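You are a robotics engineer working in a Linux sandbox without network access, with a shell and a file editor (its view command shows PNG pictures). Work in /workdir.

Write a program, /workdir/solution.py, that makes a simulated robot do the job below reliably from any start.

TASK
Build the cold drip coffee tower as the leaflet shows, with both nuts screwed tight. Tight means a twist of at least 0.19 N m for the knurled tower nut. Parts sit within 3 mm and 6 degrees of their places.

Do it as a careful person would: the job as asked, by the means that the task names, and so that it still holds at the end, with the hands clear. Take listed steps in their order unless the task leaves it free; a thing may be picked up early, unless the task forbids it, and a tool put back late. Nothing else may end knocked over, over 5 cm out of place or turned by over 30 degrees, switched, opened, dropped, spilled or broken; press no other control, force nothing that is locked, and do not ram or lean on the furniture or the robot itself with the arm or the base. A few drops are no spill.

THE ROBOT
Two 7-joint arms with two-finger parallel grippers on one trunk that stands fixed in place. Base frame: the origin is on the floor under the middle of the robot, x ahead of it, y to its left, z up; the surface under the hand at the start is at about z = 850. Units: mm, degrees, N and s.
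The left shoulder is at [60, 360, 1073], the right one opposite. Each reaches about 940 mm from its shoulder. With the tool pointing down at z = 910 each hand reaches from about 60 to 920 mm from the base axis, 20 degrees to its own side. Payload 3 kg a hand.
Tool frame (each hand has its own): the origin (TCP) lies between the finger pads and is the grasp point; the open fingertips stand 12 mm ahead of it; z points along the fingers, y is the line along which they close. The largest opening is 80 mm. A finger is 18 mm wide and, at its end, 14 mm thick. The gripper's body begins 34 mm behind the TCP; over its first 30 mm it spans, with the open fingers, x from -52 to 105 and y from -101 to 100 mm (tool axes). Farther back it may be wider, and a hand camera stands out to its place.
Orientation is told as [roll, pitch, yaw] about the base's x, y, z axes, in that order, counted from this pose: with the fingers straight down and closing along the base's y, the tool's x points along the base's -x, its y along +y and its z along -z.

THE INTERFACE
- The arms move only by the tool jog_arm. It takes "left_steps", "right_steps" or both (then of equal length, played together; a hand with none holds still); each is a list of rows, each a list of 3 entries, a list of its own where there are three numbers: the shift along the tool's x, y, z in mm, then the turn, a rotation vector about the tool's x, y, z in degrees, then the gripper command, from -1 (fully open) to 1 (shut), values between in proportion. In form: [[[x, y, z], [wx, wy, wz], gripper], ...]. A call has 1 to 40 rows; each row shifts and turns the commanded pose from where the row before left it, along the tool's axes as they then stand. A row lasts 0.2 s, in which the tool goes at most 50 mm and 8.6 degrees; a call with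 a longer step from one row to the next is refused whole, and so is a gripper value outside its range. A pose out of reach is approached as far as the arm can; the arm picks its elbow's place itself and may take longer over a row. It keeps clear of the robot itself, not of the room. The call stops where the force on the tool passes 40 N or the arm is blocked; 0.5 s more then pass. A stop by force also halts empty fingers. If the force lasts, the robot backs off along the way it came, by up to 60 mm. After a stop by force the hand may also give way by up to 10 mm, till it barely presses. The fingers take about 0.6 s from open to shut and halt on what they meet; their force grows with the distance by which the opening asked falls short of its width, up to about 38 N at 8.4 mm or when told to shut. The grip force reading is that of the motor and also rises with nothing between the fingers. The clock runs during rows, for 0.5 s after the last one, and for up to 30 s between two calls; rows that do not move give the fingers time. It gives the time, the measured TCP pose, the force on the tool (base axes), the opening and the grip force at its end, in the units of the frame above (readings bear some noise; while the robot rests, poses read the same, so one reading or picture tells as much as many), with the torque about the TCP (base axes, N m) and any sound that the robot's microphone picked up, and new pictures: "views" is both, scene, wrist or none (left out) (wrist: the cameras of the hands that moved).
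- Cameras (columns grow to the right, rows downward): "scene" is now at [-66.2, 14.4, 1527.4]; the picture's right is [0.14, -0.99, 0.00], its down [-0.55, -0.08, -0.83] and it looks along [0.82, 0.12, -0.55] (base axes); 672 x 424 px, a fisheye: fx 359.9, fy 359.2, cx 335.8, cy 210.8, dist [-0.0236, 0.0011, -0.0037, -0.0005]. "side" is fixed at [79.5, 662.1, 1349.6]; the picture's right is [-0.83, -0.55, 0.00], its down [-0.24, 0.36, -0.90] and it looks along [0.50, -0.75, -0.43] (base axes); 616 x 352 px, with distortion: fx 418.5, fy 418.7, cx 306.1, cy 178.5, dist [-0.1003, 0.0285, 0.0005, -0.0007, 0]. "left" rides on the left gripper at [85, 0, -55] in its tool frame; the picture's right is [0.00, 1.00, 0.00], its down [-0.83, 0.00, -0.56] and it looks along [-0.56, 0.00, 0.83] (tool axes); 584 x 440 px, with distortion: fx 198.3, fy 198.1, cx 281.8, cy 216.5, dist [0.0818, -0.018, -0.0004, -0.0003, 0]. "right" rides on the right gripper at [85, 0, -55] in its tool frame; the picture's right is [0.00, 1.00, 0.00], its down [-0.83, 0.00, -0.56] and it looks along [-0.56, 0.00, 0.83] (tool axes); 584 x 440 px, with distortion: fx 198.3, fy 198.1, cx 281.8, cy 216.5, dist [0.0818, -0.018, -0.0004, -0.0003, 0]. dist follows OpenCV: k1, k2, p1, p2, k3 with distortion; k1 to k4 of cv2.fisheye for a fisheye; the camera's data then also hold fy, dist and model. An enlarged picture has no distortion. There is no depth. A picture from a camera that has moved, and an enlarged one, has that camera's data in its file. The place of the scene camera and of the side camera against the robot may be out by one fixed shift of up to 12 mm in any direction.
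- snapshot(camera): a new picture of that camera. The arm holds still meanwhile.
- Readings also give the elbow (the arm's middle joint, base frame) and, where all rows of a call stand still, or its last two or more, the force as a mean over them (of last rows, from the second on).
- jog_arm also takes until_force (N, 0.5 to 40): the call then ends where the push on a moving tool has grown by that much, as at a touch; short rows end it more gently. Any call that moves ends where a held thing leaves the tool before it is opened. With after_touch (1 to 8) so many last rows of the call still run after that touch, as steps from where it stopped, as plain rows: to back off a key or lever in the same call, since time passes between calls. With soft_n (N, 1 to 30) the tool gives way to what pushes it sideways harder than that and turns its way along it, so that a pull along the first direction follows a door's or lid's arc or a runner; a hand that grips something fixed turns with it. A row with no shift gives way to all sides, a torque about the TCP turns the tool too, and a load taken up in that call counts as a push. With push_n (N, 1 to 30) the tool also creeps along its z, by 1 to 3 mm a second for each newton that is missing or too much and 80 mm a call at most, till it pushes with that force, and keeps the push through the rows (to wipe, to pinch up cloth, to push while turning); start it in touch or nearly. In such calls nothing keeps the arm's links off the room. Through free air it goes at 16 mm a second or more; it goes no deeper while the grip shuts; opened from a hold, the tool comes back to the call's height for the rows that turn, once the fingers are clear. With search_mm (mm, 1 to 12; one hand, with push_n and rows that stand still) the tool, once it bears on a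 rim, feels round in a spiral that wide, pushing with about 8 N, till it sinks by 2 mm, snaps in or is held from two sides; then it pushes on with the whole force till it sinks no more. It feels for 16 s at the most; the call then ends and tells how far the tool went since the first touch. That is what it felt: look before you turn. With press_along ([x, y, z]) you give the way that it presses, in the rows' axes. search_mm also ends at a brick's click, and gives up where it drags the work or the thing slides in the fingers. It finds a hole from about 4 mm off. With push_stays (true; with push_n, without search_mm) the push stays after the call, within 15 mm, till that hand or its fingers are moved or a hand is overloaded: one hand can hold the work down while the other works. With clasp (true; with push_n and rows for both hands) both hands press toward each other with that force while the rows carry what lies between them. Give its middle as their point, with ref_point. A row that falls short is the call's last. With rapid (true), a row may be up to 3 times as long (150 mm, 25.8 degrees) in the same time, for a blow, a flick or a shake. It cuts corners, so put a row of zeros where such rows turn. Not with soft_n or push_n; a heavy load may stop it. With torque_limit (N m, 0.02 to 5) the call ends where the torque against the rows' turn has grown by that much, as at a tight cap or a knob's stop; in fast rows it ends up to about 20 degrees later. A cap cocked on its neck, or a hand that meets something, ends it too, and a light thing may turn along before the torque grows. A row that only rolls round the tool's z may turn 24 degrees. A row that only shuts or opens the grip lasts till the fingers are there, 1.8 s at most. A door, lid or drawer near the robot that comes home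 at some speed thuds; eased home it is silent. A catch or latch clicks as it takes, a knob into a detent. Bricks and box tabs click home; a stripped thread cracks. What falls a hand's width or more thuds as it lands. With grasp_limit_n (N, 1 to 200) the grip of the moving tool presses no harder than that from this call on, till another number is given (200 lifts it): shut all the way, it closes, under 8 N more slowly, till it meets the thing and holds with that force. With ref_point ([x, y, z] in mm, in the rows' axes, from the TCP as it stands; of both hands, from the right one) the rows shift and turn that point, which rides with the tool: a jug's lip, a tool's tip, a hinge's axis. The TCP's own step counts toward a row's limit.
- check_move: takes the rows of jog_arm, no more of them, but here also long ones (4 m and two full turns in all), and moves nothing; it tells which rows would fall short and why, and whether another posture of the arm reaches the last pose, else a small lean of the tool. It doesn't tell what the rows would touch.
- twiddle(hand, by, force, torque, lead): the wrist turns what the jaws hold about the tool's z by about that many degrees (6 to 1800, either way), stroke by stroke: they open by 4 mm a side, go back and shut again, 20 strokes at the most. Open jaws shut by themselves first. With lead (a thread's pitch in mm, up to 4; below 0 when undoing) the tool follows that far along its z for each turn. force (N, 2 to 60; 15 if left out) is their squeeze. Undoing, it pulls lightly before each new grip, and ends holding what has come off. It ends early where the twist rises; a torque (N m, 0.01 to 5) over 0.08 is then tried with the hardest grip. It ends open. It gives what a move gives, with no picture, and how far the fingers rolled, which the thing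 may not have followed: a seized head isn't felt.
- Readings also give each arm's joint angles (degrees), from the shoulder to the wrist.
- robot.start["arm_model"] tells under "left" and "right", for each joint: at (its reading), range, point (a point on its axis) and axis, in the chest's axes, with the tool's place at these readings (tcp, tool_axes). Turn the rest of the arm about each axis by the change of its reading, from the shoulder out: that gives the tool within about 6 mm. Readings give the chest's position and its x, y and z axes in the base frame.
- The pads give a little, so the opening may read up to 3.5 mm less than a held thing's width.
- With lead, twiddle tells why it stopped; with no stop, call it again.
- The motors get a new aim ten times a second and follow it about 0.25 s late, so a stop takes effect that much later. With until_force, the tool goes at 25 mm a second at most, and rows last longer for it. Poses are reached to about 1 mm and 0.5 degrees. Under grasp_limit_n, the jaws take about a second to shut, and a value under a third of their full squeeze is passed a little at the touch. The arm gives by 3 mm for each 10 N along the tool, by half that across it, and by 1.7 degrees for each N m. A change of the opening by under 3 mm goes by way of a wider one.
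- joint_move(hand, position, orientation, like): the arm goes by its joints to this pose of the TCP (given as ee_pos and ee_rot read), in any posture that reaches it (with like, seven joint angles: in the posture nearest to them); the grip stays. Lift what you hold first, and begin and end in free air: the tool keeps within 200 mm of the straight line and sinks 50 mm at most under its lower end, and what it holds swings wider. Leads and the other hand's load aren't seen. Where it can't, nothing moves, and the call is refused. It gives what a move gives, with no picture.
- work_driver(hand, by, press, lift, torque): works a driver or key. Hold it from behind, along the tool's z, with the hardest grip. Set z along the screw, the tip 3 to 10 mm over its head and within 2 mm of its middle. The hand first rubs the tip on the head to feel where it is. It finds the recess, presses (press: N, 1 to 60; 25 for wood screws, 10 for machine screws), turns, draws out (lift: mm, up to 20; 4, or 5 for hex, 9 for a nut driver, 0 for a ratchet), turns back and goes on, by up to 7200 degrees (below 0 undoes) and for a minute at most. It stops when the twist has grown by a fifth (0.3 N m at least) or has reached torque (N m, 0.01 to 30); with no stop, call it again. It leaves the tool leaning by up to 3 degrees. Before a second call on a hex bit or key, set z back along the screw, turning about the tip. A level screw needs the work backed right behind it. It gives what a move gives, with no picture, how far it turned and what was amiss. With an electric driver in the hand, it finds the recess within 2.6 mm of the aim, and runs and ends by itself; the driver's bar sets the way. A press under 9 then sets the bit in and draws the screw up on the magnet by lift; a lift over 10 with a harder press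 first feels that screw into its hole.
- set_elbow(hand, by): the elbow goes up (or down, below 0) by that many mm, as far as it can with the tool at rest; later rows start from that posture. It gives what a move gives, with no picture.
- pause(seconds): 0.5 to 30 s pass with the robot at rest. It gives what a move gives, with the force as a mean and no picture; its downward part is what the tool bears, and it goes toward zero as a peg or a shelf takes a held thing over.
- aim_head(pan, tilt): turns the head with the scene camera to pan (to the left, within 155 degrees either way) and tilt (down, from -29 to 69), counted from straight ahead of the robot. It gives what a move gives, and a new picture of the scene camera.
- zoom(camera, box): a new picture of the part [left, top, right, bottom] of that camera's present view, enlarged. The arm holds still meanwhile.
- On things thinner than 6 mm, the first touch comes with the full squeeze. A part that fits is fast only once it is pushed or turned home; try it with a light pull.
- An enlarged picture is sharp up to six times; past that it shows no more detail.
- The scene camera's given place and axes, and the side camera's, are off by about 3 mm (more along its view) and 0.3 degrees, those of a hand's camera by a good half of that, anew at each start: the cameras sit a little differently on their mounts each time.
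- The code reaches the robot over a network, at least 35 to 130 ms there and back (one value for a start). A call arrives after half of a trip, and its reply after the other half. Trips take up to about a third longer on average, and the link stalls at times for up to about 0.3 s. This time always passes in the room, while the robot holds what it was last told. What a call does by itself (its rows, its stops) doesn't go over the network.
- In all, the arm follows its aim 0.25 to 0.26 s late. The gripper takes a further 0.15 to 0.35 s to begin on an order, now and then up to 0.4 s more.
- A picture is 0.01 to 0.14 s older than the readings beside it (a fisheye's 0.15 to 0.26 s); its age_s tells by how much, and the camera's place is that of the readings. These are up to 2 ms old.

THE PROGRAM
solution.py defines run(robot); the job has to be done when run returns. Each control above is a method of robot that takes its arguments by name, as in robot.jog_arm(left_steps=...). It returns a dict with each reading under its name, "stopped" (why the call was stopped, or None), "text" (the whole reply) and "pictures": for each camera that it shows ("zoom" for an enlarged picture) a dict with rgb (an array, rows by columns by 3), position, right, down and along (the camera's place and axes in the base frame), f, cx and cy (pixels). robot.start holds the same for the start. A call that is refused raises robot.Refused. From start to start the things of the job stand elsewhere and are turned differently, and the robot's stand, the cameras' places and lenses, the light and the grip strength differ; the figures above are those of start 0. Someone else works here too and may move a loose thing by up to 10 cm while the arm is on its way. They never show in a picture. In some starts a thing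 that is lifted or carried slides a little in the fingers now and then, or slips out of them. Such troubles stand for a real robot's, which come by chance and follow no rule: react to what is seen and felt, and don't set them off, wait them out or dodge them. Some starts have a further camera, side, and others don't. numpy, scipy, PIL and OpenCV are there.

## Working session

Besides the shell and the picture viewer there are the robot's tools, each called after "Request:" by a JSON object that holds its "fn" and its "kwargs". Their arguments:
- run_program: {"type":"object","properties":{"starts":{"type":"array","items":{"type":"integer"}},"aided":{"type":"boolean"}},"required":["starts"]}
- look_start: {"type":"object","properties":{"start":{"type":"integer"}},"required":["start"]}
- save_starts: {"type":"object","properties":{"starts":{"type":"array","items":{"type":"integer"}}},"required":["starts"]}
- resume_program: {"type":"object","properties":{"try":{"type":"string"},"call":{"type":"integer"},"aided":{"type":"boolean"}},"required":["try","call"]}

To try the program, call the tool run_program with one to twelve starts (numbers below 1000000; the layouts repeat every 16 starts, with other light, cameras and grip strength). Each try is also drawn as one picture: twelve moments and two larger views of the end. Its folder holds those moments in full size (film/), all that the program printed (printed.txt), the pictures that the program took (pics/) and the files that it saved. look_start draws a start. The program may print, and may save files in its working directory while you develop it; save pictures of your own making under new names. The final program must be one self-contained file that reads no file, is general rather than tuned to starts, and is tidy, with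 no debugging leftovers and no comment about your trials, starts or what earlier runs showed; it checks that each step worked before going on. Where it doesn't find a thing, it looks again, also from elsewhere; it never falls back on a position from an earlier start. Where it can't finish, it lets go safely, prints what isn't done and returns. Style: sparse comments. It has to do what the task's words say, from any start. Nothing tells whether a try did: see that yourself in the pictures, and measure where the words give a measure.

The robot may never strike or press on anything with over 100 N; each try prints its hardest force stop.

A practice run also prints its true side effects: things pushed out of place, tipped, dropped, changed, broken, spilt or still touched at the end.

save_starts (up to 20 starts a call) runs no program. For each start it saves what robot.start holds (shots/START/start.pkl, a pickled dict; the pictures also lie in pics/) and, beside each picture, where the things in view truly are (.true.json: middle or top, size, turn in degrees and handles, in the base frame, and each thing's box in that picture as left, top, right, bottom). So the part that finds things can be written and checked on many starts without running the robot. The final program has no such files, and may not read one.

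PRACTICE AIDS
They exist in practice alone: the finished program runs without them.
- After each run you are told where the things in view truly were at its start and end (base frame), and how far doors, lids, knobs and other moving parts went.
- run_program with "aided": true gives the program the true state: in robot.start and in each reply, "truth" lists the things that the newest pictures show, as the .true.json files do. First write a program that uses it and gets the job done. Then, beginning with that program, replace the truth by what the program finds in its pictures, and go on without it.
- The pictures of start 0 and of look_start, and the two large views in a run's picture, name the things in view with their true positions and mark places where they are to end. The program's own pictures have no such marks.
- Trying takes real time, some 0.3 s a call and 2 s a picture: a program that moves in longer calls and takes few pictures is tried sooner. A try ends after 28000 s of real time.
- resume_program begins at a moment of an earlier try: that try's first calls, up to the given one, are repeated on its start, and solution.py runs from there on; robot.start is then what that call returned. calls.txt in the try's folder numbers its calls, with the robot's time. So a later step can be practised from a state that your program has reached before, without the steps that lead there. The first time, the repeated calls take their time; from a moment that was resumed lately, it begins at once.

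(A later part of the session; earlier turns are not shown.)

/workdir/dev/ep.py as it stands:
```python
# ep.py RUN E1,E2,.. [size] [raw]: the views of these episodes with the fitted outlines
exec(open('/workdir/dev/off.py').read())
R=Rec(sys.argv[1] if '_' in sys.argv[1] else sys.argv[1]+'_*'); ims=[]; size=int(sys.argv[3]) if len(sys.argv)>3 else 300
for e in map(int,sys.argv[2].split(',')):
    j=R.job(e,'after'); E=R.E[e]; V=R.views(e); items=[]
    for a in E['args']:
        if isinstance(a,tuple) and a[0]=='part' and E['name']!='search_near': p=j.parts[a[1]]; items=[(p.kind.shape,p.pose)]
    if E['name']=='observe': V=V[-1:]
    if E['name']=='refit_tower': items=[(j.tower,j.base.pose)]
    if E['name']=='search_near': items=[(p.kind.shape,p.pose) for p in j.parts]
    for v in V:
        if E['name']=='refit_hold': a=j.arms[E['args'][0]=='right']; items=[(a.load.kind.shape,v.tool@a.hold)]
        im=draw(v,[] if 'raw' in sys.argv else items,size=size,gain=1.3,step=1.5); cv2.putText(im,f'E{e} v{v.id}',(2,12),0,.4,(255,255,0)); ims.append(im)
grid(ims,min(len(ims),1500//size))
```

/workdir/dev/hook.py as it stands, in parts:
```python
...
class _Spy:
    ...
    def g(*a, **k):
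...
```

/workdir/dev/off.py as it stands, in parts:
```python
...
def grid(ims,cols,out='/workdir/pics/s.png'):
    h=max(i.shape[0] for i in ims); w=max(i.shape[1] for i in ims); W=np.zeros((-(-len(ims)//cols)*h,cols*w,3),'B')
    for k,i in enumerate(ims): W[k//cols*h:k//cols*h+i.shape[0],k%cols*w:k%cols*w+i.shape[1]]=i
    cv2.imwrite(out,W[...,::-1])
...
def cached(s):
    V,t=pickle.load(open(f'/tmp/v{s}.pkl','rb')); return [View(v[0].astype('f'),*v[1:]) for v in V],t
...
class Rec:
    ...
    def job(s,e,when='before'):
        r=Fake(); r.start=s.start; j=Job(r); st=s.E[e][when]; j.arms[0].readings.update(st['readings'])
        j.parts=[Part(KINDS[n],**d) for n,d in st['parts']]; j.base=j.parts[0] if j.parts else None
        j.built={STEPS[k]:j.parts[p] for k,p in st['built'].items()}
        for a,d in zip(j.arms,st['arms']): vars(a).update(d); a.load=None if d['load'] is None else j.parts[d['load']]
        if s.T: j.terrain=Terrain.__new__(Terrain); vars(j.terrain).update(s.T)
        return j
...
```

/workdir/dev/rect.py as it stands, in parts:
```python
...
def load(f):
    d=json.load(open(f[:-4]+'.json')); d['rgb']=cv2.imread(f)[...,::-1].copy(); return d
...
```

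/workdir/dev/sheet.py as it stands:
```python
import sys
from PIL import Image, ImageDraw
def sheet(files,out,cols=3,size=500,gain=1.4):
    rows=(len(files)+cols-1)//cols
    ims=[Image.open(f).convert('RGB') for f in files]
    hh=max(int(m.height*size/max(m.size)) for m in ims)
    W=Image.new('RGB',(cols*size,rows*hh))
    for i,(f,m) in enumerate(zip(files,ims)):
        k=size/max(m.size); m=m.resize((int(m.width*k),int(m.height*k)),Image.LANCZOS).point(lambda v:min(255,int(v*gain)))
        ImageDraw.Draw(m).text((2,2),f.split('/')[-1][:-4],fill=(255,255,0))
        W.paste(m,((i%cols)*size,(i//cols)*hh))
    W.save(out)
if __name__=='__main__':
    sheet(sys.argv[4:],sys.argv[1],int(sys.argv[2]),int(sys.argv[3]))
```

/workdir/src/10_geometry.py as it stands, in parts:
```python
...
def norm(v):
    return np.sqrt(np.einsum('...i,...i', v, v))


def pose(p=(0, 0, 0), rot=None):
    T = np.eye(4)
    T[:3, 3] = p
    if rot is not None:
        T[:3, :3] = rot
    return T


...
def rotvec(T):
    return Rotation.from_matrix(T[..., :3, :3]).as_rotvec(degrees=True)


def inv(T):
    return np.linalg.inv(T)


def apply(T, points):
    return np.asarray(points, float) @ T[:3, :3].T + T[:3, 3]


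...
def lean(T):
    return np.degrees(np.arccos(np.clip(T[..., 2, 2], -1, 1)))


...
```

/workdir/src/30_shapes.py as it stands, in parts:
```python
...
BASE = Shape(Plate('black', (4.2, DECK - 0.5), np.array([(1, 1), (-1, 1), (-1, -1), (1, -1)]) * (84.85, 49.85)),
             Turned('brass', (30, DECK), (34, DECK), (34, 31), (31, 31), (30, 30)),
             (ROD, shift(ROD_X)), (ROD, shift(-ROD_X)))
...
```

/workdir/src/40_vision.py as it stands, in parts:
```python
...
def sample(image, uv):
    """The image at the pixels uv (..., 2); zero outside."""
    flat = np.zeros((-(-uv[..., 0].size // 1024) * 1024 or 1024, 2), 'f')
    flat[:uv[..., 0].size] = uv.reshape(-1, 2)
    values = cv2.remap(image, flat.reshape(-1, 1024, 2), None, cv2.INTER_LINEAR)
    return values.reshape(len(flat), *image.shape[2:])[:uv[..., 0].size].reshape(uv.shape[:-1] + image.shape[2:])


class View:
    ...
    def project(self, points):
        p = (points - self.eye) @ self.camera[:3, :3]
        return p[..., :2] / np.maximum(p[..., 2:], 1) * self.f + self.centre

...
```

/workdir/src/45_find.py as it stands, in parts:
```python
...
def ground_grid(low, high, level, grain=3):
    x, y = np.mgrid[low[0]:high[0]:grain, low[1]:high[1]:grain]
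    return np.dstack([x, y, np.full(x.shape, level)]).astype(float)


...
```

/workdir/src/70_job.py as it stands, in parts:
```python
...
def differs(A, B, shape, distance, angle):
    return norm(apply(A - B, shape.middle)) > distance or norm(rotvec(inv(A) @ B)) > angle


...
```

```bash
cd /workdir; for s in 1 3 4 5 6; do echo == $s; grep -E "!|REFUSED|False|search" runs/019_start$s/log.txt | sed -E 's/ +/ /g' | cut -c1-150 | grep -v -E "cannot be gripped|! (fit_in|pick)" | head -14; done; dev/lg 019_start2 66 80
```

```text
== 1
 235 320.8 < refit_tower 0.1s False d[0. 0. 0.] r[0. 0. 0.] [627.4 26.1 849.6] lean 0.0 yaw 4.3
 413 532.5 < refit_tower 0.2s False d[0. 0. 0.] r[ 0. -0. -0.] [627.4 26.1 848.9] lean 0.0 yaw 4.1
 521 1008.0 < observe 0.2s False d[0. 0. 0.] r[ 0. 0. -0.] [567.9 359.2 850. ] lean 0.0 yaw -0.0 TRUE-EST [28.1 69.9 -0. ] tilt 0 yaw 95.0
 522 1010.1 > search_near E209 left ('part', 8, 'bung')
 528 1017.6 < search_near 0.5s 
 528 1017.6 < pick 0.9s False
== 3
 133 185.7 < refit_tower 0.1s False d[0. 0. 0.] r[-0. 0. 0.] [620.5 -62.9 849.1] lean 0.0 yaw -1.5
 241 343.5 < refit_tower 0.1s False d[0. 0. 0.] r[ 0. -0. 0.] [619.8 -62.2 849.1] lean 0.0 yaw -0.5
 438 581.7 < refit_tower 0.2s False d[0. 0. 0.] r[-0. 0. -0.] [619.8 -61.8 848.9] lean 0.0 yaw 0.5
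== 4
 265 355.1 < refit_tower 0.1s False d[0. 0. 0.] r[-0. -0. -0.] [511.2 18. 849.5] lean 0.1 yaw 100.1
 338 445.3 > search_near E114 right ('part', 6, 'spreader')
 344 453.3 < search_near 1.2s 
 371 485.7 < refit_tower 0.1s False d[0. 0. 0.] r[ 0. -0. 0.] [511.4 18.2 849.7] lean 0.1 yaw 100.3
 436 574.4 > search_near E163 left ('part', 9, 'pale shelf')
 444 585.3 < search_near 0.5s 
 575 1058.3 < inspect 0.4s False [ -0. 0.1 219.6] lean 0.0 yaw -3.7 TRUE-EST [8.4 0.7 0.7] tilt 0 yaw 93.0
 581 1066.5 < inspect 1.1s False [ 0.3 -0.6 220.4] lean 0.0 yaw -3.6 TRUE-EST [ 7.8 0.3 -0.1] tilt 0 yaw 93.0
== 5
 107 144.0 < observe 0.3s False d[0. 0. 0.] r[-0. -0. 0.] [636.9 -60.9 850.8] lean 0.0 yaw -0.1 TRUE-EST [ 49.1 -73.1 -0.8] tilt 0 yaw 0.0
 108 145.6 > search_near E25 right ('part', 11, 'funnel')
 114 151.4 < search_near 0.9s 
 114 151.4 < pick 1.4s False
 136 204.2 REFUSED joint_move it found no way there; nothing moved
 157 233.6 < refit_tower 0.1s False d[0. 0. 0.] r[0. 0. 0.] [ 493.5 -105.9 849.7] lean 0.1 yaw -89.0
 266 387.6 < refit_tower 0.1s False d[0. 0. 0.] r[-0. 0. 0.] [ 493.6 -106.1 849.2] lean 0.0 yaw -89.1
 341 483.3 ! carry Trouble('the spreader slipped out of the fingers')
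 342 484.9 > search_near E128 left ('part', 1, 'spreader')
 351 498.1 < search_near 2.3s 
== 6
 84 120.1 REFUSED joint_move it found no way there; nothing moved
 242 357.7 < refit_tower 0.1s False d[0. 0. 0.] r[0. 0. 0.] [647.9 -9. 849.1] lean 0.1 yaw -177.8
 432 596.0 ! insert Trouble('the column does not go onto its seat')
 66 71.9 . joint l 0 [528.3 16.0 1161.9] [13.2 1.2 -58.2] F [0.5 -0.1 -0.4] T [0.01 -0.02 0.02] w 80.1 
 67 73.6 . joint l 0 [600.4 124.9 1215.5] [-22.3 -7.8 -6.5] F [0.2 -0.5 0.5] T [0.03 0.01 -0.02] w 80.1 
 70 76.8 . joint l 0 [724.5 107.4 1181.3] [-3.0 33.8 78.3] F [-0.2 -0.3 -0.1] T [0.02 -0.01 0.02] w 80.1 
 72 80.2 . joint l 0 [489.4 15.2 1198.3] [-33.9 7.0 66.1] F [0.9 -0.1 0.3] T [-0.01 -0.01 -0.01] w 80.1 
 73 80.2 < calibrate d[-0.64 0.43 -2.27] r[0.08 -0.04 -0.07] base [712.8 -44.2 849.7] lean 0.0 yaw 168.9TE [0.2 -0.8 0.3] tilt 0 yaw 169.0
 73 80.2 < prepare 
 73 80.2 > recover E5
 73 80.2 < recover 
 73 80.2 > draw_near E6
 73 80.2 > pick E7 
 74 112.5 . joint l 0 [503.4 261.3 1249.5] [-11.9 -13.7 33.1] F [0.4 0.0 -0.2] T [0.0 0.01 -0.02] w 80.1 
 75 114.6 . joint l 0 [359.8 480.4 1290.3] [-0.1 -0.3 -0.1] F [-0.2 0.5 -0.2] T [0.01 0.02 -0.03] w 80.1 
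 76 117.4 . joint r 0 [631.9 -83.3 1257.9] [0.0 0.1 18.8] F [0.0 -1.1 0.1] T [-0.02 -0.01 0.06] w 80.2 
 77 119.0 . joint r 0 [713.1 -43.8 967.5] [0.1 0.2 18.8] F [0.2 0.5 -0.3] T [0.01 -0.05 -0.01] w 80.2 
 78 119.0 fit base 0.99
 78 119.0 < observe True d[-1.22 -0.96 -0.] r[-0.02 -0.01 -0.43] [711.5 -45.1 849.7] lean 0.0 yaw 168.4 TE [1.4 0.1 0.3] tilt 0 yaw 169.0
 79 122.3 . jog_a r 12 {'uf': 4} [712.8 -44.2 929.6] [0.2 -0.5 18.3] F [0.0 -0.5 -0.6] T [0.0 -0.01 0.01] w 80.2 
 80 123.8 . jog_a r 4 [712.7 -45.2 961.1] [0.0 0.7 18.9] F [0.0 0.2 -0.2] T [0.01 0.02 0.01] w 80.2 
 80 123.8 ! pick Trouble('the hand met something on its way to the base')
 80 123.8 ! draw_near Trouble('the hand met something on its way to the base')
 80 123.8 > recover E9
 80 123.8 < recover 
 80 123.8 > draw_near E10
 80 123.8 ! draw_near Trouble('the base is out of reach and cannot be drawn nearer')
 80 123.8 > recover E11
 80 123.8 < recover 
 80 123.8 > draw_near E12
 80 123.8 ! draw_near Trouble('the base is out of reach and cannot be drawn nearer')
 80 123.8 > recover E13
 80 123.8 < recover 
 80 123.8 > draw_near E14
 80 123.8 ! draw_near Trouble('the base is out of reach and cannot be drawn nearer')
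 80 123.8 > recover E15
 80 123.8 < recover 
 80 123.8 > draw_near E16
 80 123.8 ! draw_near Trouble('the base is out of reach and cannot be drawn nearer')
 80 123.8 > recover E17
 80 123.8 < recover 
 80 123.8 > draw_near E18
 80 123.8 ! draw_near Trouble('the base is out of reach and cannot be drawn nearer')
 80 123.8 > recover E19
 80 123.8 < recover 
 80 123.8 > draw_near E20
 80 123.8 ! draw_near Trouble('the base is out of reach and cannot be drawn nearer')
 80 123.8 > recover E21
 80 123.8 < recover 
 80 123.8 > draw_near E22
 80 123.8 ! draw_near Trouble('the base is out of reach and cannot be drawn nearer')
 80 123.8 > recover E23
 80 123.8 < recover 
 80 123.8 > draw_near E24
 80 123.8 ! draw_near Trouble('the base is out of reach and cannot be drawn nearer')
 80 123.8 > recover E25
 80 123.8 < recover 
 80 123.8 > draw_near E26
 80 123.8 ! draw_near Trouble('the base is out of reach and cannot be drawn nearer')
 80 123.8 > recover E27
 80 123.8 < recover 
 80 123.8 > draw_near E28
 80 123.8 ! draw_near Trouble('the base is out of reach and cannot be drawn nearer')
 80 123.8 > recover E29
 80 123.8 < recover 
 80 123.8 > draw_near E30
 80 123.8 ! draw_near Trouble('the base is out of reach and cannot be drawn nearer')
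 80 123.8 > recover E31
 80 123.8 < recover 
 80 123.8 > draw_near E32
 80 123.8 ! draw_near Trouble('the base is out of reach and cannot be drawn nearer')
 80 123.8 > recover E33
 80 123.8 < recover 
 80 123.8 > draw_near E34
 80 123.8 ! draw_near Trouble('the base is out of reach and cannot be drawn nearer')
 80 123.8 Traceback (most recent call last):
```

```bash
cd /workdir; grep -n -i "limit" runs/019_start5/log.txt | cut -c1-200 | head -3; grep -E "choose_grip [0-9]" runs/019_start5/log.txt | sed -E 's/ +/ /g' | cut -c1-250 | head -4;  dev/lg 019_start5 1 12; echo; dev/lg 019_start5 114 128
```

```text
179: 117  162.1    . joint l 0  [716.6, -77.0, 938.0] [-1.2, 43.9, 58.0] F [-0.9, 0.0, 0.6] T [-0.02, -0.01, -0.01] w 80.1 stopped (left hand): the force on the tool passed its limit at 40 N (the read
180: 117  162.1    ! pick Trouble('the left arm was stopped: stopped (left hand): the force on the tool passed its limit at 40 N (the readings are from after the stop); the commanded pose is now the m
181: 117  162.1   ! fit_in Trouble('the left arm was stopped: stopped (left hand): the force on the tool passed its limit at 40 N (the readings are from after the stop); the commanded pose is now the 
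 73 67.1 < choose_grip 0.1s right part [ 704.9 -363.1 851.2] lean 0.0 yaw 0.0 grasp [ 0. 0. 64.] lean 180.0 yaw -165.0 tool [ 704.9 -363.1 915.2] lean 180.0 yaw -165.0 q [ -0. 21. 0. 102. 0. 58. -15.]
 103 137.2 < choose_grip 1.0s right part [635.3 -62.1 851. ] lean 0.0 yaw -0.1 grasp [ 1.5 -1.5 21.1] lean 135.0 yaw 135.0 tool [636.8 -63.6 872.1] lean 135.0 yaw 135.0 q [ 7. 46. 7. 74. 32. 88. 49.]
 114 151.4 < choose_grip 1.4s left part [ 685.5 -133.5 850.6] lean 0.0 yaw -0.1 grasp [ 1.1 1.8 21.1] lean 135.0 yaw -120.0 tool [ 686.6 -131.7 871.7] lean 135.0 yaw -120.1 q [19. 63. 11. 47. 36. 78. 74.]
 117 162.1 < choose_grip 1.8s right part [ 685.5 -133.5 850.6] lean 0.0 yaw -0.1 grasp [ 1.1 -1.8 21.1] lean 135.0 yaw 120.0 tool [ 686.6 -135.4 871.7] lean 135.0 yaw 119.9 q [-1. 44. 8. 77. 35. 82. 53.]
 1 1.8 . jog_a l 6 [508.2 210.1 1239.9] [0.0 0.0 0.0] F [-0.1 -0.5 -0.2] T [0.0 0.01 0.01] w 80.1 
 2 3.6 . jog_a r 6 [599.4 -273.4 1238.4] [0.0 0.0 0.0] F [0.4 1.1 -0.5] T [0.02 0.01 -0.01] w 80.0 
 2 3.6 > survey E1 left
 3 5.4 . joint r 0 [359.7 -480.2 1289.6] [0.0 -0.1 0.1] F [0.5 -1.7 0.5] T [-0.04 0.02 0.02] w 80.0 
 4 7.5 . joint l 0 [440.9 399.3 1249.3] [-0.1 0.2 -0.1] F [0.0 0.1 -0.1] T [0.0 0.0 0.0] w 80.1 
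 9 10.9 . joint l 0 [440.2 80.1 1249.6] [-0.1 0.2 -0.1] F [0.3 -0.3 -1.4] T [0.03 0.0 0.02] w 80.1 

 114 151.4 < search_near 
 114 151.4 < pick False
 114 151.4 < fit_in 
 114 151.4 > recover E26
 114 151.4 < recover 
 114 151.4 > fit_in E27 ('step' 1 'funnel')
 114 151.4 > choose_grip E28 ('step' 1 'funnel')
 114 151.4 < choose_grip left part [685.5 -133.5 850.6] lean 0.0 yaw -0.1 grasp [1.1 1.8 21.1] lean 135.0 yaw -120.0 tool [686.6 -131.7 871.7] lean 135.0 yaw -120.1 q [19. 63.
 114 151.4 > pick E29 
 115 157.3 . joint r 0 [359.8 -480.2 1290.0] [0.1 -0.1 0.1] F [-0.3 -0.1 -0.4] T [0.03 -0.02 -0.01] w 73.4 
 116 159.8 . joint l 0 [664.5 252.8 1200.1] [-14.7 12.1 22.3] F [0.4 -1.5 -0.2] T [0.02 0.04 0.0] w 80.1 
 117 162.1 . joint l 0 [716.6 -77.0 938.0] [-1.2 43.9 58.0] F [-0.9 0.0 0.6] T [-0.02 -0.01 -0.01] w 80.1 stopped (left hand): the force on the tool passed its limit at 40 N (
 117 162.1 ! pick Trouble('the left arm was stopped: stopped (left hand): the force on the tool passed its limit at 40 N (the readings are from after the stop); the commanded 
 117 162.1 ! fit_in Trouble('the left arm was stopped: stopped (left hand): the force on the tool passed its limit at 40 N (the readings are from after the stop); the commande
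 117 162.1 > recover E30
 117 162.1 < recover 
 117 162.1 > fit_in E31 ('step' 1 'funnel')
 117 162.1 > choose_grip E32 ('step' 1 'funnel')
 117 162.1 < choose_grip right part [685.5 -133.5 850.6] lean 0.0 yaw -0.1 grasp [1.1 -1.8 21.1] lean 135.0 yaw 120.0 tool [686.6 -135.4 871.7] lean 135.0 yaw 119.9 q [-1. 44.
 117 162.1 > pick E33 
 118 166.9 . joint l 0 [663.2 257.6 1203.5] [-14.6 11.2 21.5] F [-0.3 0.0 -0.5] T [-0.03 -0.04 -0.02] w 80.1 
 119 169.2 . joint l 0 [360.4 479.9 1289.8] [-0.1 -0.1 0.0] F [0.1 0.5 0.5] T [0.02 0.0 0.03] w 80.1 
 120 171.9 . joint r 0 [598.1 -369.5 1171.2] [13.7 16.2 -23.2] F [0.7 -0.4 0.5] T [0.0 0.01 -0.01] w 73.4 
 121 173.8 . joint r 0 [714.2 -184.6 928.7] [-0.1 44.9 -60.1] F [-0.5 0.0 0.1] T [-0.02 0.03 0.04] w 73.4 
 122 173.8 fit funnel 1.28
 122 173.8 < observe True d[0.4 -0.38 0.21] r[0.01 0.06 -0.] [685.9 -133.9 850.8] lean 0.1 yaw -0.1 TE [0.1 -0.1 -0.8] tilt 0 yaw 0.0
 123 177.3 . jog_a r 12 {'uf': 4} [700.1 -159.0 899.7] [0.1 44.9 -60.0] F [0.2 -0.6 0.2] T [0.04 0.0 0.01] w 73.4 stopped in row 12 (right hand): the force on the tool changed
 124 177.3 fit funnel 1.23
 124 177.3 < observe True d[0.01 0.03 -0.01] r[0. -0.08 0.] [685.9 -133.9 850.8] lean 0.0 yaw -0.1 TE [0.1 -0.1 -0.8] tilt 0 yaw 0.0
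 125 178.8 . jog_a r 11 {'uf': 4} [698.2 -156.2 895.9] [0.1 44.8 -60.0] F [1.0 -1.2 -0.3] T [0.0 0.02 -0.04] w 73.4 stopped in row 3 (right hand): the force on the tool change
 126 181.1 . jog_a r 5 [716.1 -185.7 928.9] [-0.5 45.0 -60.4] F [-0.2 0.8 -0.5] T [0.0 -0.02 -0.01] w 73.4 
 126 181.1 ! pick Trouble('the hand met something on its way to the funnel')
 126 181.1 ! fit_in Trouble('the hand met something on its way to the funnel')
 126 181.1 > recover E36
 126 181.1 < recover 
 126 181.1 > fit_in E37 ('step' 1 'funnel')
 126 181.1 > choose_grip E38 ('step' 1 'funnel')
 126 181.1 < choose_grip left part [685.9 -133.9 850.8] lean 0.0 yaw -0.1 grasp [0. 2.1 21.1] lean 135.0 yaw -90.0 tool [685.9 -131.7 871.9] lean 135.0 yaw -90.1 q [41. 41. -1
 126 181.1 > pick E39 
 127 187.1 . joint r 0 [599.2 -369.8 1171.1] [13.3 16.0 -23.7] F [0.6 0.4 0.5] T [0.0 -0.01 -0.01] w 73.4 
 128 189.1 . joint r 0 [360.2 -479.9 1289.8] [0.1 -0.2 -0.1] F [-0.2 -0.2 0.5] T [-0.01 -0.04 0.03] w 73.4 
```

```bash
cd /workdir; W=330 dev/lg 019_start5 336 343; W=330 dev/lg 019_start4 333 338;  W=330 dev/lg 019_start4 430 437
```

```text
 336 472.8 fit spreader 1.10
 336 472.8 < observe True d[0.11 -0.06 0.06] r[-0.04 -0.04 0.] [305.9 -160.4 851.4] lean 0.0 yaw 0.0 TE [0.1 0.4 -1.4] tilt 0 yaw 31.0
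 337 475.8 . jog_a l 10 {'uf': 4} [306.6 -160.4 870.6] [-0.1 0.1 -105.1] F [-0.2 -0.5 -0.5] T [0.03 0.02 -0.03] w 67.8 
 338 477.3 . jog_a l 1 [306.3 -160.3 870.6] [-0.1 0.1 -105.1] F [0.5 -0.1 -1.7] T [0.02 0.01 0.03] w 50.9 
 338 477.3 < pick True
 339 479.7 . jog_a l 9 [306.0 -159.0 994.2] [-0.1 0.1 -105.1] F [1.0 -0.3 -0.6] T [0.03 0.02 -0.04] w 50.9 
 339 479.7 > carry E126 left ('step' 7 'spreader')
 340 481.4 . joint l 0 [363.6 -69.6 1258.3] [-0.3 1.2 -73.3] F [-0.2 -0.3 -0.4] T [0.04 0.0 0.02] w 50.4 
 341 483.3 . joint l 0 [494.5 -106.9 1155.8] [-0.2 0.3 -43.6] F [0.1 -0.7 0.2] T [0.0 0.01 0.02] w 0.2 stopped (left hand): the held thing left the tool; the commanded pose is now the measured one 
 341 483.3 ! carry Trouble('the spreader slipped out of the fingers')
 341 483.3 ! fit_in Trouble('the spreader slipped out of the fingers')
 341 483.3 > recover E127
 342 484.9 . jog_a l 1 [494.6 -106.8 1155.9] [-0.2 0.3 -43.6] F [-0.8 -0.6 -0.3] T [0.0 0.04 0.02] w 79.9 
 342 484.9 > search_near E128 left ('part' 1 'spreader')
 343 488.3 . joint l 0 [454.5 -140.5 1168.1] [-2.9 14.2 -164.4] F [0.7 0.7 0.3] T [0.02 0.0 0.0] w 79.9 
 333 436.9 . jog_a r 12 {'uf': 4} [705.7 -29.0 905.5] [-0.2 -15.0 135.2] F [0.2 0.3 0.2] T [0.01 0.0 -0.02] w 66.7 
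 334 436.9 fit spreader 0.84
 334 436.9 < observe True d[-0.22 0.14 -0.18] r[0.01 0.05 0.] [699.1 -21. 850.9] lean 0.1 yaw -0.0 TE [-0.1 0. -0.9] tilt 0 yaw -159.0
 335 439.9 . jog_a r 10 {'uf': 4} [699.8 -22.0 870.5] [-0.2 -15.0 135.2] F [0.8 0.0 -0.2] T [0.0 0.06 0.03] w 66.7 
 336 441.4 . jog_a r 1 [699.7 -22.0 870.8] [0.0 -15.2 135.1] F [1.1 -0.1 -0.1] T [0.02 0.01 0.02] w 52.0 
 336 441.4 < pick True
 337 443.9 . jog_a r 9 [699.3 -22.2 985.0] [-0.2 -15.0 135.1] F [0.0 -0.3 0.6] T [0.0 -0.02 0.01] w 0.1 stopped in row 9 (right hand): the held thing left the tool; the commanded pose is now the measured one 
 337 443.9 ! fit_in Trouble('the spreader slipped out of the fingers')
 337 443.9 > recover E113
 338 445.3 . jog_a r 1 [699.2 -22.4 985.4] [-0.2 -15.0 135.1] F [1.3 0.5 0.7] T [0.02 -0.01 -0.05] w 79.7 
 338 445.3 > search_near E114 right ('part' 6 'spreader')
 430 562.8 fit pale shelf 1.06
 430 562.8 < observe True d[-0.2 0.08 -0.] r[0.17 -0.75 0.06] [474.6 265.1 868.7] lean 0.6 yaw 89.9 TE [0.3 -0.1 -0.7] tilt 0 yaw -90.0
 431 565.9 . jog_a l 12 {'uf': 4} [474.4 263.7 913.9] [-0.6 0.5 -60.3] F [1.0 -1.3 0.4] T [0.03 0.02 0.02] w 75.0 
 432 565.9 fit pale shelf 1.06
 432 565.9 < observe True d[0.34 -0.41 -0.91] r[0.05 -0.37 -0.] [474.9 264.7 867.8] lean 0.2 yaw 89.9 TE [0. 0.3 0.2] tilt 0 yaw -90.0
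 433 568.6 . jog_a l 10 {'uf': 4} [475.0 264.8 877.1] [-0.1 0.3 -60.3] F [0.7 -0.8 0.7] T [-0.01 -0.03 0.01] w 75.0 
 434 570.2 . jog_a l 1 [475.1 264.8 877.1] [-0.1 0.3 -60.3] F [0.3 -0.6 0.5] T [-0.03 -0.01 0.04] w 58.8 
 434 570.2 < pick True
 435 573.1 . jog_a l 8 [476.1 264.7 985.2] [-0.1 0.2 -60.0] F [0.0 0.1 -0.5] T [0.0 -0.01 -0.01] w 0.1 stopped in row 8 (left hand): the held thing left the tool; the commanded pose is now the measured one 
 435 573.1 ! fit_in Trouble('the pale shelf slipped out of the fingers')
 435 573.1 > recover E162
 436 574.4 . jog_a l 1 [476.1 264.8 985.2] [-0.1 0.2 -60.0] F [0.4 0.4 0.0] T [0.0 0.0 -0.03] w 80.1 
 436 574.4 > search_near E163 left ('part' 9 'pale shelf')
 437 576.5 . joint l 0 [370.9 205.1 1257.8] [-8.5 19.5 -120.7] F [-0.7 -0.2 0.2] T [-0.01 -0.02 0.0] w 80.1 
```

```bash
cd /workdir; cat > dev/widths.py <<'E'
import sys,re,glob
for f in sorted(glob.glob(f'runs/{sys.argv[1]}*/log.txt')):
    out=[]; on=False
    for l in open(f):
        if '> fit_in' in l: name=re.search(r"\d+, '([a-z ]+)'",l)[1]
        if '< pick' in l and 'True' in l: on=True; out.append([name[:3],last])
        m=re.search(r' w ([0-9.]+) ',l)
        if m:
            last=float(m[1])
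            if on and last>out[-1][1]+3: on=False
            if on: out[-1].append(last)
    print(f[5:16],*[f"{o[0]}:{o[1]}"+(f"~{min(o[1:])}..{max(o[1:])}" if max(o[1:])-min(o[1:])>.6 else '') for o in out])
E
python3 dev/widths.py 019; python3 dev/sheet.py pics/s.png 2 670 shots/5/pics/000_scene.png shots/5/pics/000_right.png $(ls shots/5/pics/000_side.png 2>/dev/null) runs/019_start5/film/03*
```

```text
019_start1/ car:57.7 fun:56.7 col:14.7 col:14.7 dar:58.8 gro:49.9 fil:11.8 spr:51.9 col:14.7 col:14.3 pal:58.8~58.8..61.6 nut:24.7 nut:24.9 val:15.1 bun:26.4 tan:57.6 lid:14.4
019_start2/
019_start3/ car:57.2 fun:58.0 col:14.6 col:14.4 dar:56.9~24.1..56.9 gro:49.2 fil:11.7 spr:51.9 col:14.0 col:14.2 pal:58.8~24.1..58.8 nut:25.0 nut:25.2 val:15.4 bun:26.3~25.4..26.5 tan:56.4 lid:14.6
019_start4/ car:57.1 fun:56.5 col:14.0 col:14.9 dar:58.9 gro:49.9 fil:12.1 spr:52.0~0.1..52.0 spr:51.3 col:14.3 col:14.3 pal:58.8~0.1..58.8 pal:58.9 nut:25.1 nut:25.0 val:15.3 val:15.5 bun:27.2 tan:57.0 lid:14.9
019_start5/ car:57.6 fun:57.9 col:14.3 col:14.7 dar:58.9~24.7..58.9 gro:49.4 fil:11.9 spr:50.9~0.2..50.9
019_start6/ car:57.6 fun:57.0 col:14.0 col:14.4 dar:58.6 gro:48.8 fil:11.5 spr:50.3 col:14.0 col:14.2 pal:58.8~58.8..60.8 nut:25.4 nut:24.6 nut:24.9 val:15.3 bun:26.8 tan:57.2 lid:14.7
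```

View /workdir/pics/s.png

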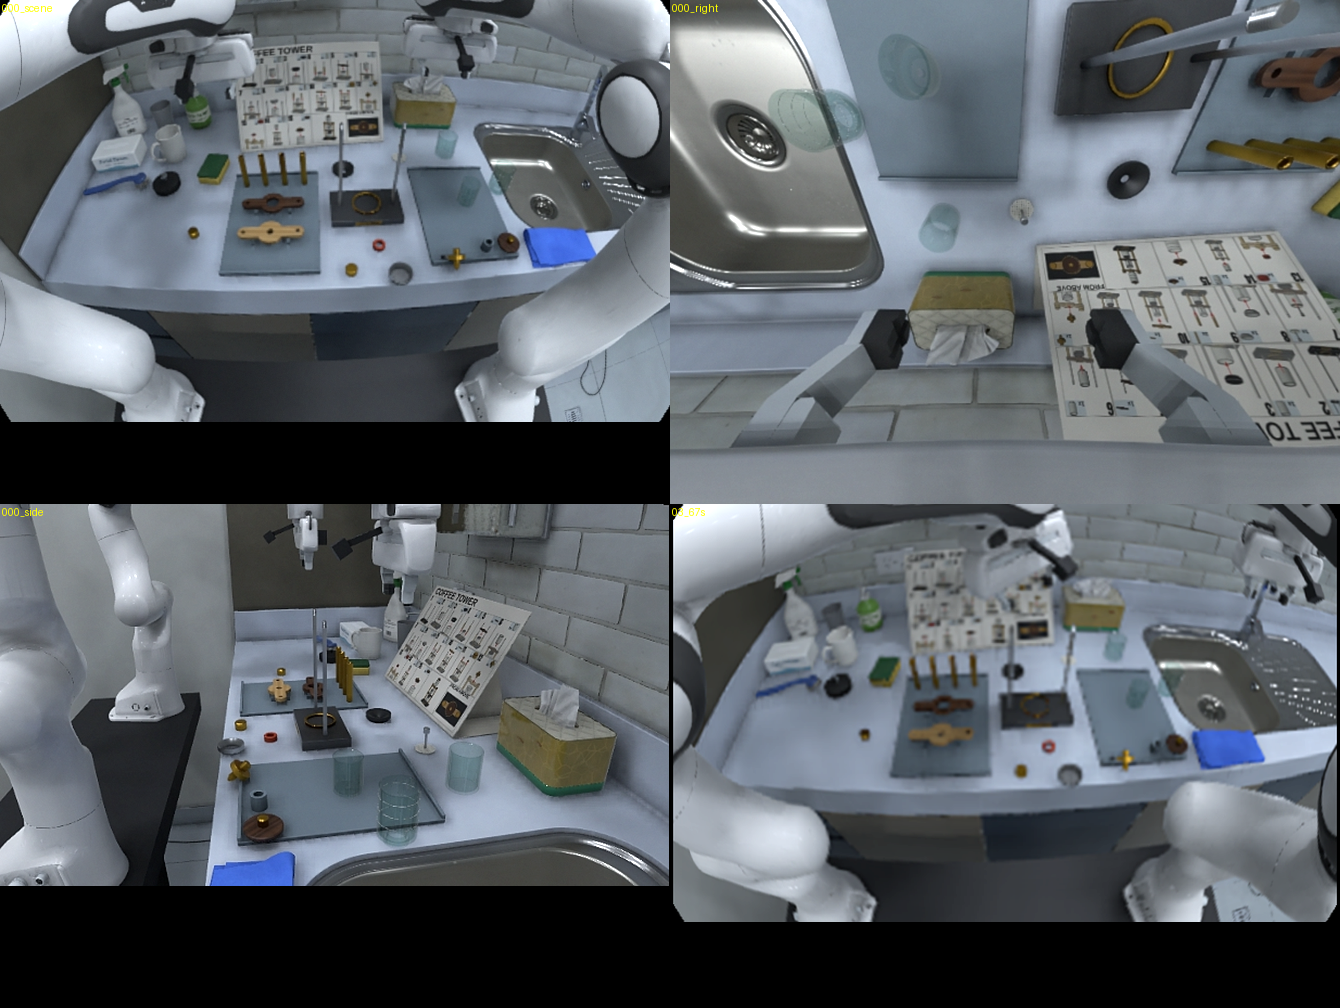

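```bash
cd /workdir; cat > dev/t11.py <<'E'
exec(open('/workdir/dev/off.py').read())
ims=[]
for s in (0,2,5,9):
    V,tr=cached(s); g=ground_grid((230,-700),(1130,700),850,2.2)
    a=[sample(V[i].rgb,V[i].project(g)) for i in (2,5)]; im=np.where((g[...,1]>0)[...,None],a[0],a[1])[::-1,::-1]
    ims+=[np.clip(im*1.3,0,255).astype('B'),cv2.resize(cv2.imread(f'/tmp/g{s:02d}.png')[...,::-1],None,fx=3/2.2,fy=3/2.2)]
ims=[cv2.resize(i,None,fx=.62,fy=.62,interpolation=cv2.INTER_AREA) for i in ims]
grid(ims,4)
E
python3 dev/t11.py
```

```text
(no output)
```

View /workdir/pics/s.png

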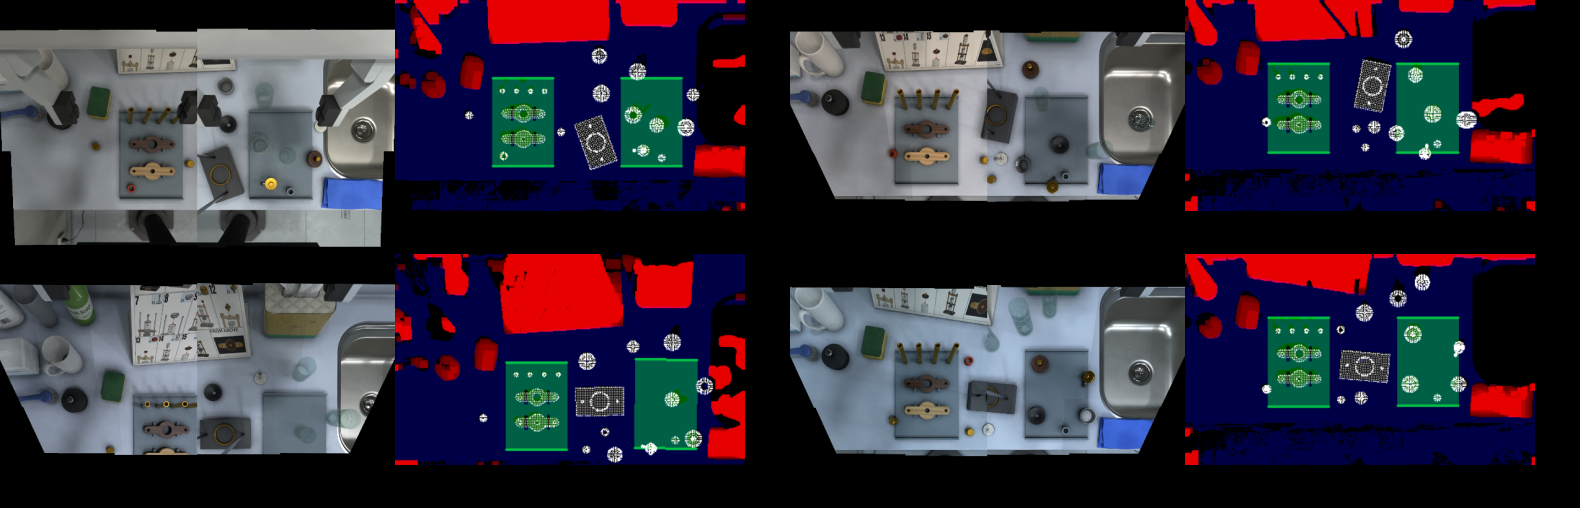

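```bash
cd /workdir; cat > dev/slides.py <<'E'
exec(open('/workdir/dev/off.py').read())
for d in sorted(glob.glob(f'runs/{sys.argv[1]}*')):
    E,_=pickle.load(open(d+'/episodes.pkl','rb')); o=[]
    for i,e in enumerate(E):
        if e['name']=='refit_hold':
            k=e['args'][0]=='right'; a,b=e['before']['arms'][k],e['after']['arms'][k]; n=e['before']['parts'][a['load']][0]; D=b['hold']@inv(a['hold']); dd=apply(D,3*Z)-3*Z; r=rotvec(D)
            if norm(dd)>1.3 or norm(r)>1.5: o.append(f"E{i}@{e['n']} {n} {dd.round(1)} {r.round(1)}")
        if e['name']=='refit_tower':
            a,b=[e[w]['parts'][0][1]['pose'] for w in('before','after')]
            if differs(a,b,BASE,1.5,1): o.append(f"E{i}@{e['n']} TOWER after {len(e['before']['built'])} {(b-a)[:3,3].round(1)} {rotvec(b@inv(a))[2]:.1f}")
    print(d[5:],*[' '.join(x.split()) for x in o],sep='\n   ')
E
python3 dev/slides.py 019
```

```text
019_start1
   E187@482 TOWER after 12 [-0.8 1.7 0.1] 0.3
   E197@496 TOWER after 13 [-1.3 -0.8 -0.1] 0.0
019_start2
019_start3
   E15@91 carafe [7.1 0. 6.3] [0.1 0.1 0.1]
   E27@117 TOWER after 1 [-0.6 1.5 -0. ] 0.0
   E176@474 TOWER after 11 [-1.1 -1.8 0.2] -3.2
019_start4
   E63@216 TOWER after 3 [-1.8 -0.8 -0.3] 1.0
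   E140@399 TOWER after 8 [-4.5 1.8 -0.3] -3.2
019_start5
019_start6
```

```bash
cd /workdir; cat > dev/mv <<'E'
#!/bin/bash
# moves only, compact
W=${W:-150} /workdir/dev/lg "$@" | grep -v -E " [<>] (recover|fit_in|pick|carry|insert|choose_grip E)|^ [0-9]+ [0-9.]+ fit " | sed -E 's/ T \[[^]]*\]//; s/^ ([0-9]+) [0-9.]+ /\1 /; s/\. (joint|jog_a|pause) /\1 /; s/\{.uf.: ([0-9]+)\}/uf\1/'
E
chmod +x dev/mv; dev/mv 019_start4 203 216; echo; dev/mv 019_start4 380 399
```

```text
205 < refit_hold d[-0.19 0.34 0.14] r[-0.22 -0.12 0.1] TE [-0.2 -0.1 -0.9] tilt 0 yaw -170.0
205 < refit_tower True d[0.15 -0. -0.02] r[-0. 0. 0.07] [513. 19.2 849.6] lean 0.1 yaw 99.4
206 pause r 0 [359.8 -480.7 1289.9] [0.1 0.2 -0.2] F [0.2 0.6 0.5] w 66.7 
207 joint l 0 [525.7 -40.7 1204.8] [-0.4 -60.0 -155.4] F [0.9 -0.3 -0.6] w 14.8 
208 joint l 0 [525.7 -40.9 1202.4] [-0.5 -60.0 -155.4] F [0.2 0.0 -1.4] w 14.8 
209 joint l 0 [525.7 -41.0 1200.5] [-0.5 -60.1 -155.3] F [0.3 0.2 -0.8] w 14.8 
210 joint l 0 [525.6 -41.0 1198.7] [-0.5 -60.0 -155.3] F [0.8 0.0 -1.1] w 14.8 
211 jog_a l 11 uf6 [524.6 -41.3 969.9] [-0.1 -59.6 -155.6] F [-1.0 -2.2 -0.6] w 14.8 
212 jog_a l 1 [524.6 -41.3 970.0] [-1.1 -59.5 -154.8] F [0.2 0.2 -0.1] w 24.8 
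213 jog_a l 5 [525.5 -41.0 1002.8] [-1.1 -59.5 -154.8] F [0.7 -0.9 -0.7] w 24.8 
216 jog_a l 13 [526.1 -42.3 1231.2] [-1.1 -59.4 -154.7] F [-0.8 -0.1 -0.3] w 24.8 
216 < refit_tower True d[-1.76 -0.83 -0.28] r[0. 0. 1.03] [511.2 18.4 849.3] lean 0.1 yaw 100.4
216 > inspect E64 left ('step' 3 'column') ('part' 13 'column') [88]
216 < inspect True [-61.6 -0.3 24.2] lean 0.0 yaw 0.0 TE [0.4 0.1 0.4] tilt 0 yaw -170.0
216 < choose_grip left part [565.1 264.9 868.8] lean 0.1 yaw 89.9 grasp [0. 0. 10.] lean 180.0 yaw 30.0 tool [565.1 264.9 878.8] lean 179.9 yaw

380 joint l 0 [500.3 79.1 1263.6] [0.2 0.1 -79.6] F [0.7 -0.3 -0.8] w 14.3 
381 joint l 0 [501.0 79.2 1233.7] [0.0 0.3 -79.5] F [0.1 0.3 -0.4] w 14.3 
382 < refit_hold d[0.2 0.07 -0.4] r[-0.08 0.24 0.] TE [-0. 0.9 -0.9] tilt 0 yaw -110.0
383 < refit_tower True d[-0.07 -0.18 -0.02] r[0.01 -0.02 -0.27] [511.3 18. 849.7] lean 0.1 yaw 100.1
384 joint l 0 [500.9 79.3 1233.8] [0.0 0.3 -79.5] F [0.3 -0.3 -0.4] w 14.3 
385 jog_a l 1 uf5 [500.9 79.3 1214.7] [0.0 0.3 -79.5] F [-0.1 -0.6 -0.1] w 14.3 
388 < refit_hold d[0.36 0.13 -0.12] r[-0.11 0.17 0.] TE [0.1 0.6 -1.] tilt 0 yaw -110.0
388 < refit_tower True d[0.3 0.11 -0.23] r[-0.01 -0.06 0.] [511.6 18.1 849.4] lean 0.1 yaw 100.1
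389 pause r 0 [360.1 -480.4 1290.1] [0.2 0.0 0.2] F [-0.1 0.3 -0.1] w 61.4 
390 joint l 0 [500.7 80.1 1207.3] [0.0 -0.2 -79.5] F [0.0 -1.2 -1.1] w 14.3 
391 joint l 0 [500.8 79.7 1204.5] [0.0 -0.2 -79.5] F [-0.2 0.3 -0.9] w 14.3 
392 joint l 0 [501.0 79.8 1203.2] [0.0 -0.2 -79.5] F [0.5 -0.3 -1.7] w 14.3 
393 joint l 0 [501.0 79.8 1200.9] [0.0 -0.2 -79.5] F [0.4 0.1 -1.6] w 14.3 
394 jog_a l 8 uf6 [500.3 81.8 1082.1] [0.0 -0.1 -79.5] F [-3.6 1.9 2.4] w 14.1 
395 jog_a l 1 [500.3 82.0 1082.1] [0.0 -0.2 -79.5] F [1.1 -0.2 -0.2] w 24.2 
396 jog_a l 5 [500.5 79.7 1115.3] [0.0 -0.2 -79.5] F [0.7 0.8 -0.6] w 24.2 
399 jog_a l 8 [501.2 81.7 1235.4] [0.0 -0.2 -79.5] F [1.2 0.2 -0.5] w 24.2 
399 < refit_tower True d[-4.51 1.81 -0.26] r[-0.02 0. -3.23] [507.1 19.9 849.2] lean 0.1 yaw 96.8
399 > inspect E141 left ('step' 8 'column') ('part' 16 'column') [136]
399 < inspect True [61.1 -0.7 134.3] lean 0.0 yaw -0.0 TE [-0.4 1.1 0.6] tilt 0 yaw -114.0
399 < choose_grip left part [644.9 190. 859.1] lean 0.0 yaw 0.0 grasp [0. 0. 98.] lean 180.0 yaw 120.0 tool [645. 189.9 957.1] lean 180.0 yaw 1
```

```bash
cd /workdir; dev/mv 019_start6 362 392; dev/mv 019_start6 430 450 
```

```text
362 jog_a l 5 [585.1 -11.5 1116.8] [0.3 0.5 -72.7] F [0.1 -0.4 0.9] w 24.0 
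365 jog_a l 8 [587.1 -11.3 1231.0] [0.2 0.5 -72.7] F [-0.1 1.0 0.2] w 24.0 
365 < refit_tower True d[0.47 -0.42 0.22] r[0. -0.02 0.11] [648.4 -9.8 849.8] lean 0.1 yaw -177.6
365 > inspect E130 left ('step' 8 'column') ('part' 4 'column') [125]
365 < inspect True [62. 0.2 134.] lean 0.0 yaw 0.0 TE [-0.5 0.3 0.1] tilt 0 yaw -106.0
365 < choose_grip left part [739.2 134.8 858.1] lean 0.0 yaw -0.0 grasp [-0.5 0.5 97.9] lean 165.0 yaw 135.0 tool [738.7 135.4 956.] lean 165.0
366 joint l 0 [724.0 150.1 1033.9] [0.1 -14.9 -45.2] F [-0.3 0.4 0.3] w 24.0 
367 < observe True d[-0.84 -0.63 -0.32] r[-0.01 0.01 -0.] [738.4 134.2 857.8] lean 0.0 yaw -0.0 TE [-0.4 0.8 0.2] tilt 0 yaw -92.0
368 jog_a l 12 uf4 [731.2 142.3 990.2] [0.1 -14.8 -45.2] F [0.1 -0.5 0.6] w 30.0 
369 < observe True d[-0.18 0.21 0.19] r[0.01 0.03 -0.] [738.2 134.4 858.] lean 0.0 yaw -0.0 TE [-0.2 0.6 0.] tilt 0 yaw -92.0
370 jog_a l 10 uf4 [737.8 134.7 955.4] [0.1 -14.8 -45.2] F [0.2 -0.8 0.3] w 30.0 
371 jog_a l 1 [737.9 134.8 955.4] [0.1 -14.8 -45.2] F [0.1 -0.2 0.0] w 14.2 
372 jog_a l 8 [736.3 135.6 1072.5] [0.1 -14.8 -45.2] F [-0.9 -0.3 -1.4] w 14.2 
373 joint l 0 [736.7 135.9 1257.3] [0.2 -14.9 -45.2] F [0.7 0.3 0.0] w 14.2 
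374 joint l 0 [709.9 -6.8 1233.3] [-0.3 -15.0 -42.7] F [-0.5 0.0 -0.7] w 14.2 
375 < refit_hold d[0. -0.36 -0.25] r[0.2 0.09 -0.01] TE [-0.1 -0.4 -0.1] tilt 0 yaw -89.0
376 < refit_tower True d[-0.7 -0.28 -0.03] r[-0.08 -0.01 -0.23] [647.7 -10. 849.8] lean 0.2 yaw -177.9
377 joint l 0 [709.3 -6.9 1233.3] [-0.2 -15.0 -42.6] F [0.1 1.2 -1.2] w 14.2 
378 jog_a l 1 uf5 [709.3 -7.2 1214.0] [-0.2 -15.0 -42.6] F [-0.2 0.1 -0.8] w 14.2 
381 < refit_hold d[0.24 0.07 -0.15] r[-0.04 0. 0.] TE [0.6 -0.3 -0.9] tilt 0 yaw -89.0
381 < refit_tower True d[0.17 -0.31 0.17] r[-0.02 0. 0.13] [647.8 -10.4 850.] lean 0.2 yaw -177.7
382 pause r 0 [360.1 -479.4 1289.8] [0.1 -0.2 -0.2] F [-0.5 -0.5 -0.6] w 60.8 
383 joint l 0 [709.2 -7.1 1207.4] [-0.2 -15.0 -42.6] F [-0.4 -0.5 -0.5] w 14.2 
384 joint l 0 [709.5 -7.2 1205.4] [-0.2 -15.0 -42.6] F [0.4 0.1 -0.6] w 14.2 
385 joint l 0 [709.5 -6.9 1203.0] [-0.2 -14.9 -42.6] F [0.3 0.2 -1.1] w 14.2 
386 joint l 0 [709.6 -7.0 1200.8] [-0.2 -14.9 -42.6] F [1.0 0.0 -0.7] w 14.2 
387 jog_a l 8 uf6 [709.0 -6.5 1136.6] [0.0 -15.0 -42.6] F [0.5 -0.1 -1.1] w 14.1 stopped in row 2 (left hand): the
388 jog_a l 6 [710.2 -7.4 1212.0] [0.0 -15.0 -42.6] F [0.0 -0.1 -0.5] w 14.1 
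389 joint l 0 [709.3 -7.2 1213.7] [0.0 -15.0 -42.6] F [0.4 -0.5 -1.0] w 14.1 
392 < refit_hold d[-0.33 0.13 0.03] r[-0.08 -0.3 0.01] TE [0.4 -0.4 -0.7] tilt 0 yaw -88.0
392 < refit_tower True d[0.04 -0.05 -0.08] r[-0. 0.01 -0.02] [647.9 -10.4 849.9] lean 0.2 yaw -177.8
430 joint l 0 [712.2 -7.9 1200.3] [0.5 -16.7 -42.8] F [-0.7 0.5 -0.4] w 13.9 
431 jog_a l 8 uf6 [712.4 -7.3 1158.0] [0.0 -17.0 -42.7] F [-5.7 -1.1 -5.0] w 14.2 stopped in row 2 (left hand): the
432 jog_a l 5 [711.3 -8.3 1212.7] [0.5 -16.8 -42.9] F [-0.3 0.1 -1.6] w 14.2 
432 ! insert Trouble('the column does not go onto its seat')
433 jog_a l 4 [711.7 -8.3 1233.9] [0.4 -16.7 -42.9] F [0.9 -0.7 -0.5] w 14.2 
433 ! fit_in Trouble('the column does not go onto its seat')
434 joint l 0 [710.4 -6.7 1233.3] [0.6 -16.8 16.7] F [0.3 0.1 -0.6] w 14.2 
435 < refit_hold d[1.44 -0.01 -0.37] r[0.01 0.84 -0.] TE [0.8 0.2 -0.5] tilt 2 yaw -22.0
436 < refit_tower True d[0.36 0.19 0.01] r[0.03 0. 0.03] [648.2 -10. 850.] lean 0.1 yaw -177.8
437 joint l 0 [711.6 -7.2 1233.5] [0.8 -17.4 16.6] F [0.2 0.2 -0.7] w 14.2 
438 jog_a l 1 uf5 [710.3 -6.7 1213.9] [0.7 -17.5 16.6] F [0.0 -0.8 0.2] w 14.2 
441 < refit_hold d[0.41 0.12 -0.19] r[-0.07 0.31 0.01] TE [0.5 0.9 -1.1] tilt 1 yaw -22.0
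441 < refit_tower True d[-0.16 -0.35 0.] r[0.01 0. -0.09] [648.1 -10.4 850.] lean 0.1 yaw -177.9
442 pause r 0 [360.2 -479.6 1289.8] [0.1 -0.2 -0.2] F [-0.2 -0.5 -0.2] w 60.8 
443 joint l 0 [710.7 -7.6 1207.4] [0.5 -17.9 16.7] F [0.3 0.1 0.0] w 14.2 
444 joint l 0 [711.2 -7.6 1204.6] [0.5 -17.9 16.7] F [0.2 -0.2 -1.3] w 14.2 
445 joint l 0 [711.2 -7.5 1203.3] [0.5 -17.9 16.7] F [-0.4 0.0 -0.4] w 14.2 
446 joint l 0 [711.3 -7.6 1201.2] [0.5 -17.8 16.7] F [0.3 0.4 -1.1] w 14.2 
447 jog_a l 8 uf6 [710.3 -7.7 1081.5] [0.5 -17.8 16.6] F [-3.4 0.4 1.6] w 14.2 
448 jog_a l 1 [710.3 -7.5 1081.5] [0.5 -17.8 16.7] F [-0.4 0.4 0.1] w 24.0 
449 jog_a l 5 [710.3 -6.2 1116.4] [0.4 -17.8 16.7] F [-0.8 0.3 0.4] w 24.0 
```

```bash
cd /workdir; python3 dev/ep.py 019_start5 128 500; python3 - <<'E'
exec(open('/workdir/dev/off.py').read())
R=Rec('019_start5'); j=R.job(128,'after'); p=j.parts[-1]; print(p.kind.name,p.pose[:3,3],lean(p.pose))
R=Rec('019_start4'); 
for e in (114,163): j=R.job(e,'after'); p=j.parts[-1]; print(p.kind.name,p.pose[:3,3],lean(p.pose))
E
```

```text
spreader [465.13 -44.09 840.13] 5.202999167721919
spreader [679.53 -41.94 849.87] 0.03211997678465899
pale shelf [473.1  265.52 868.92] 0.5991898849806875
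```

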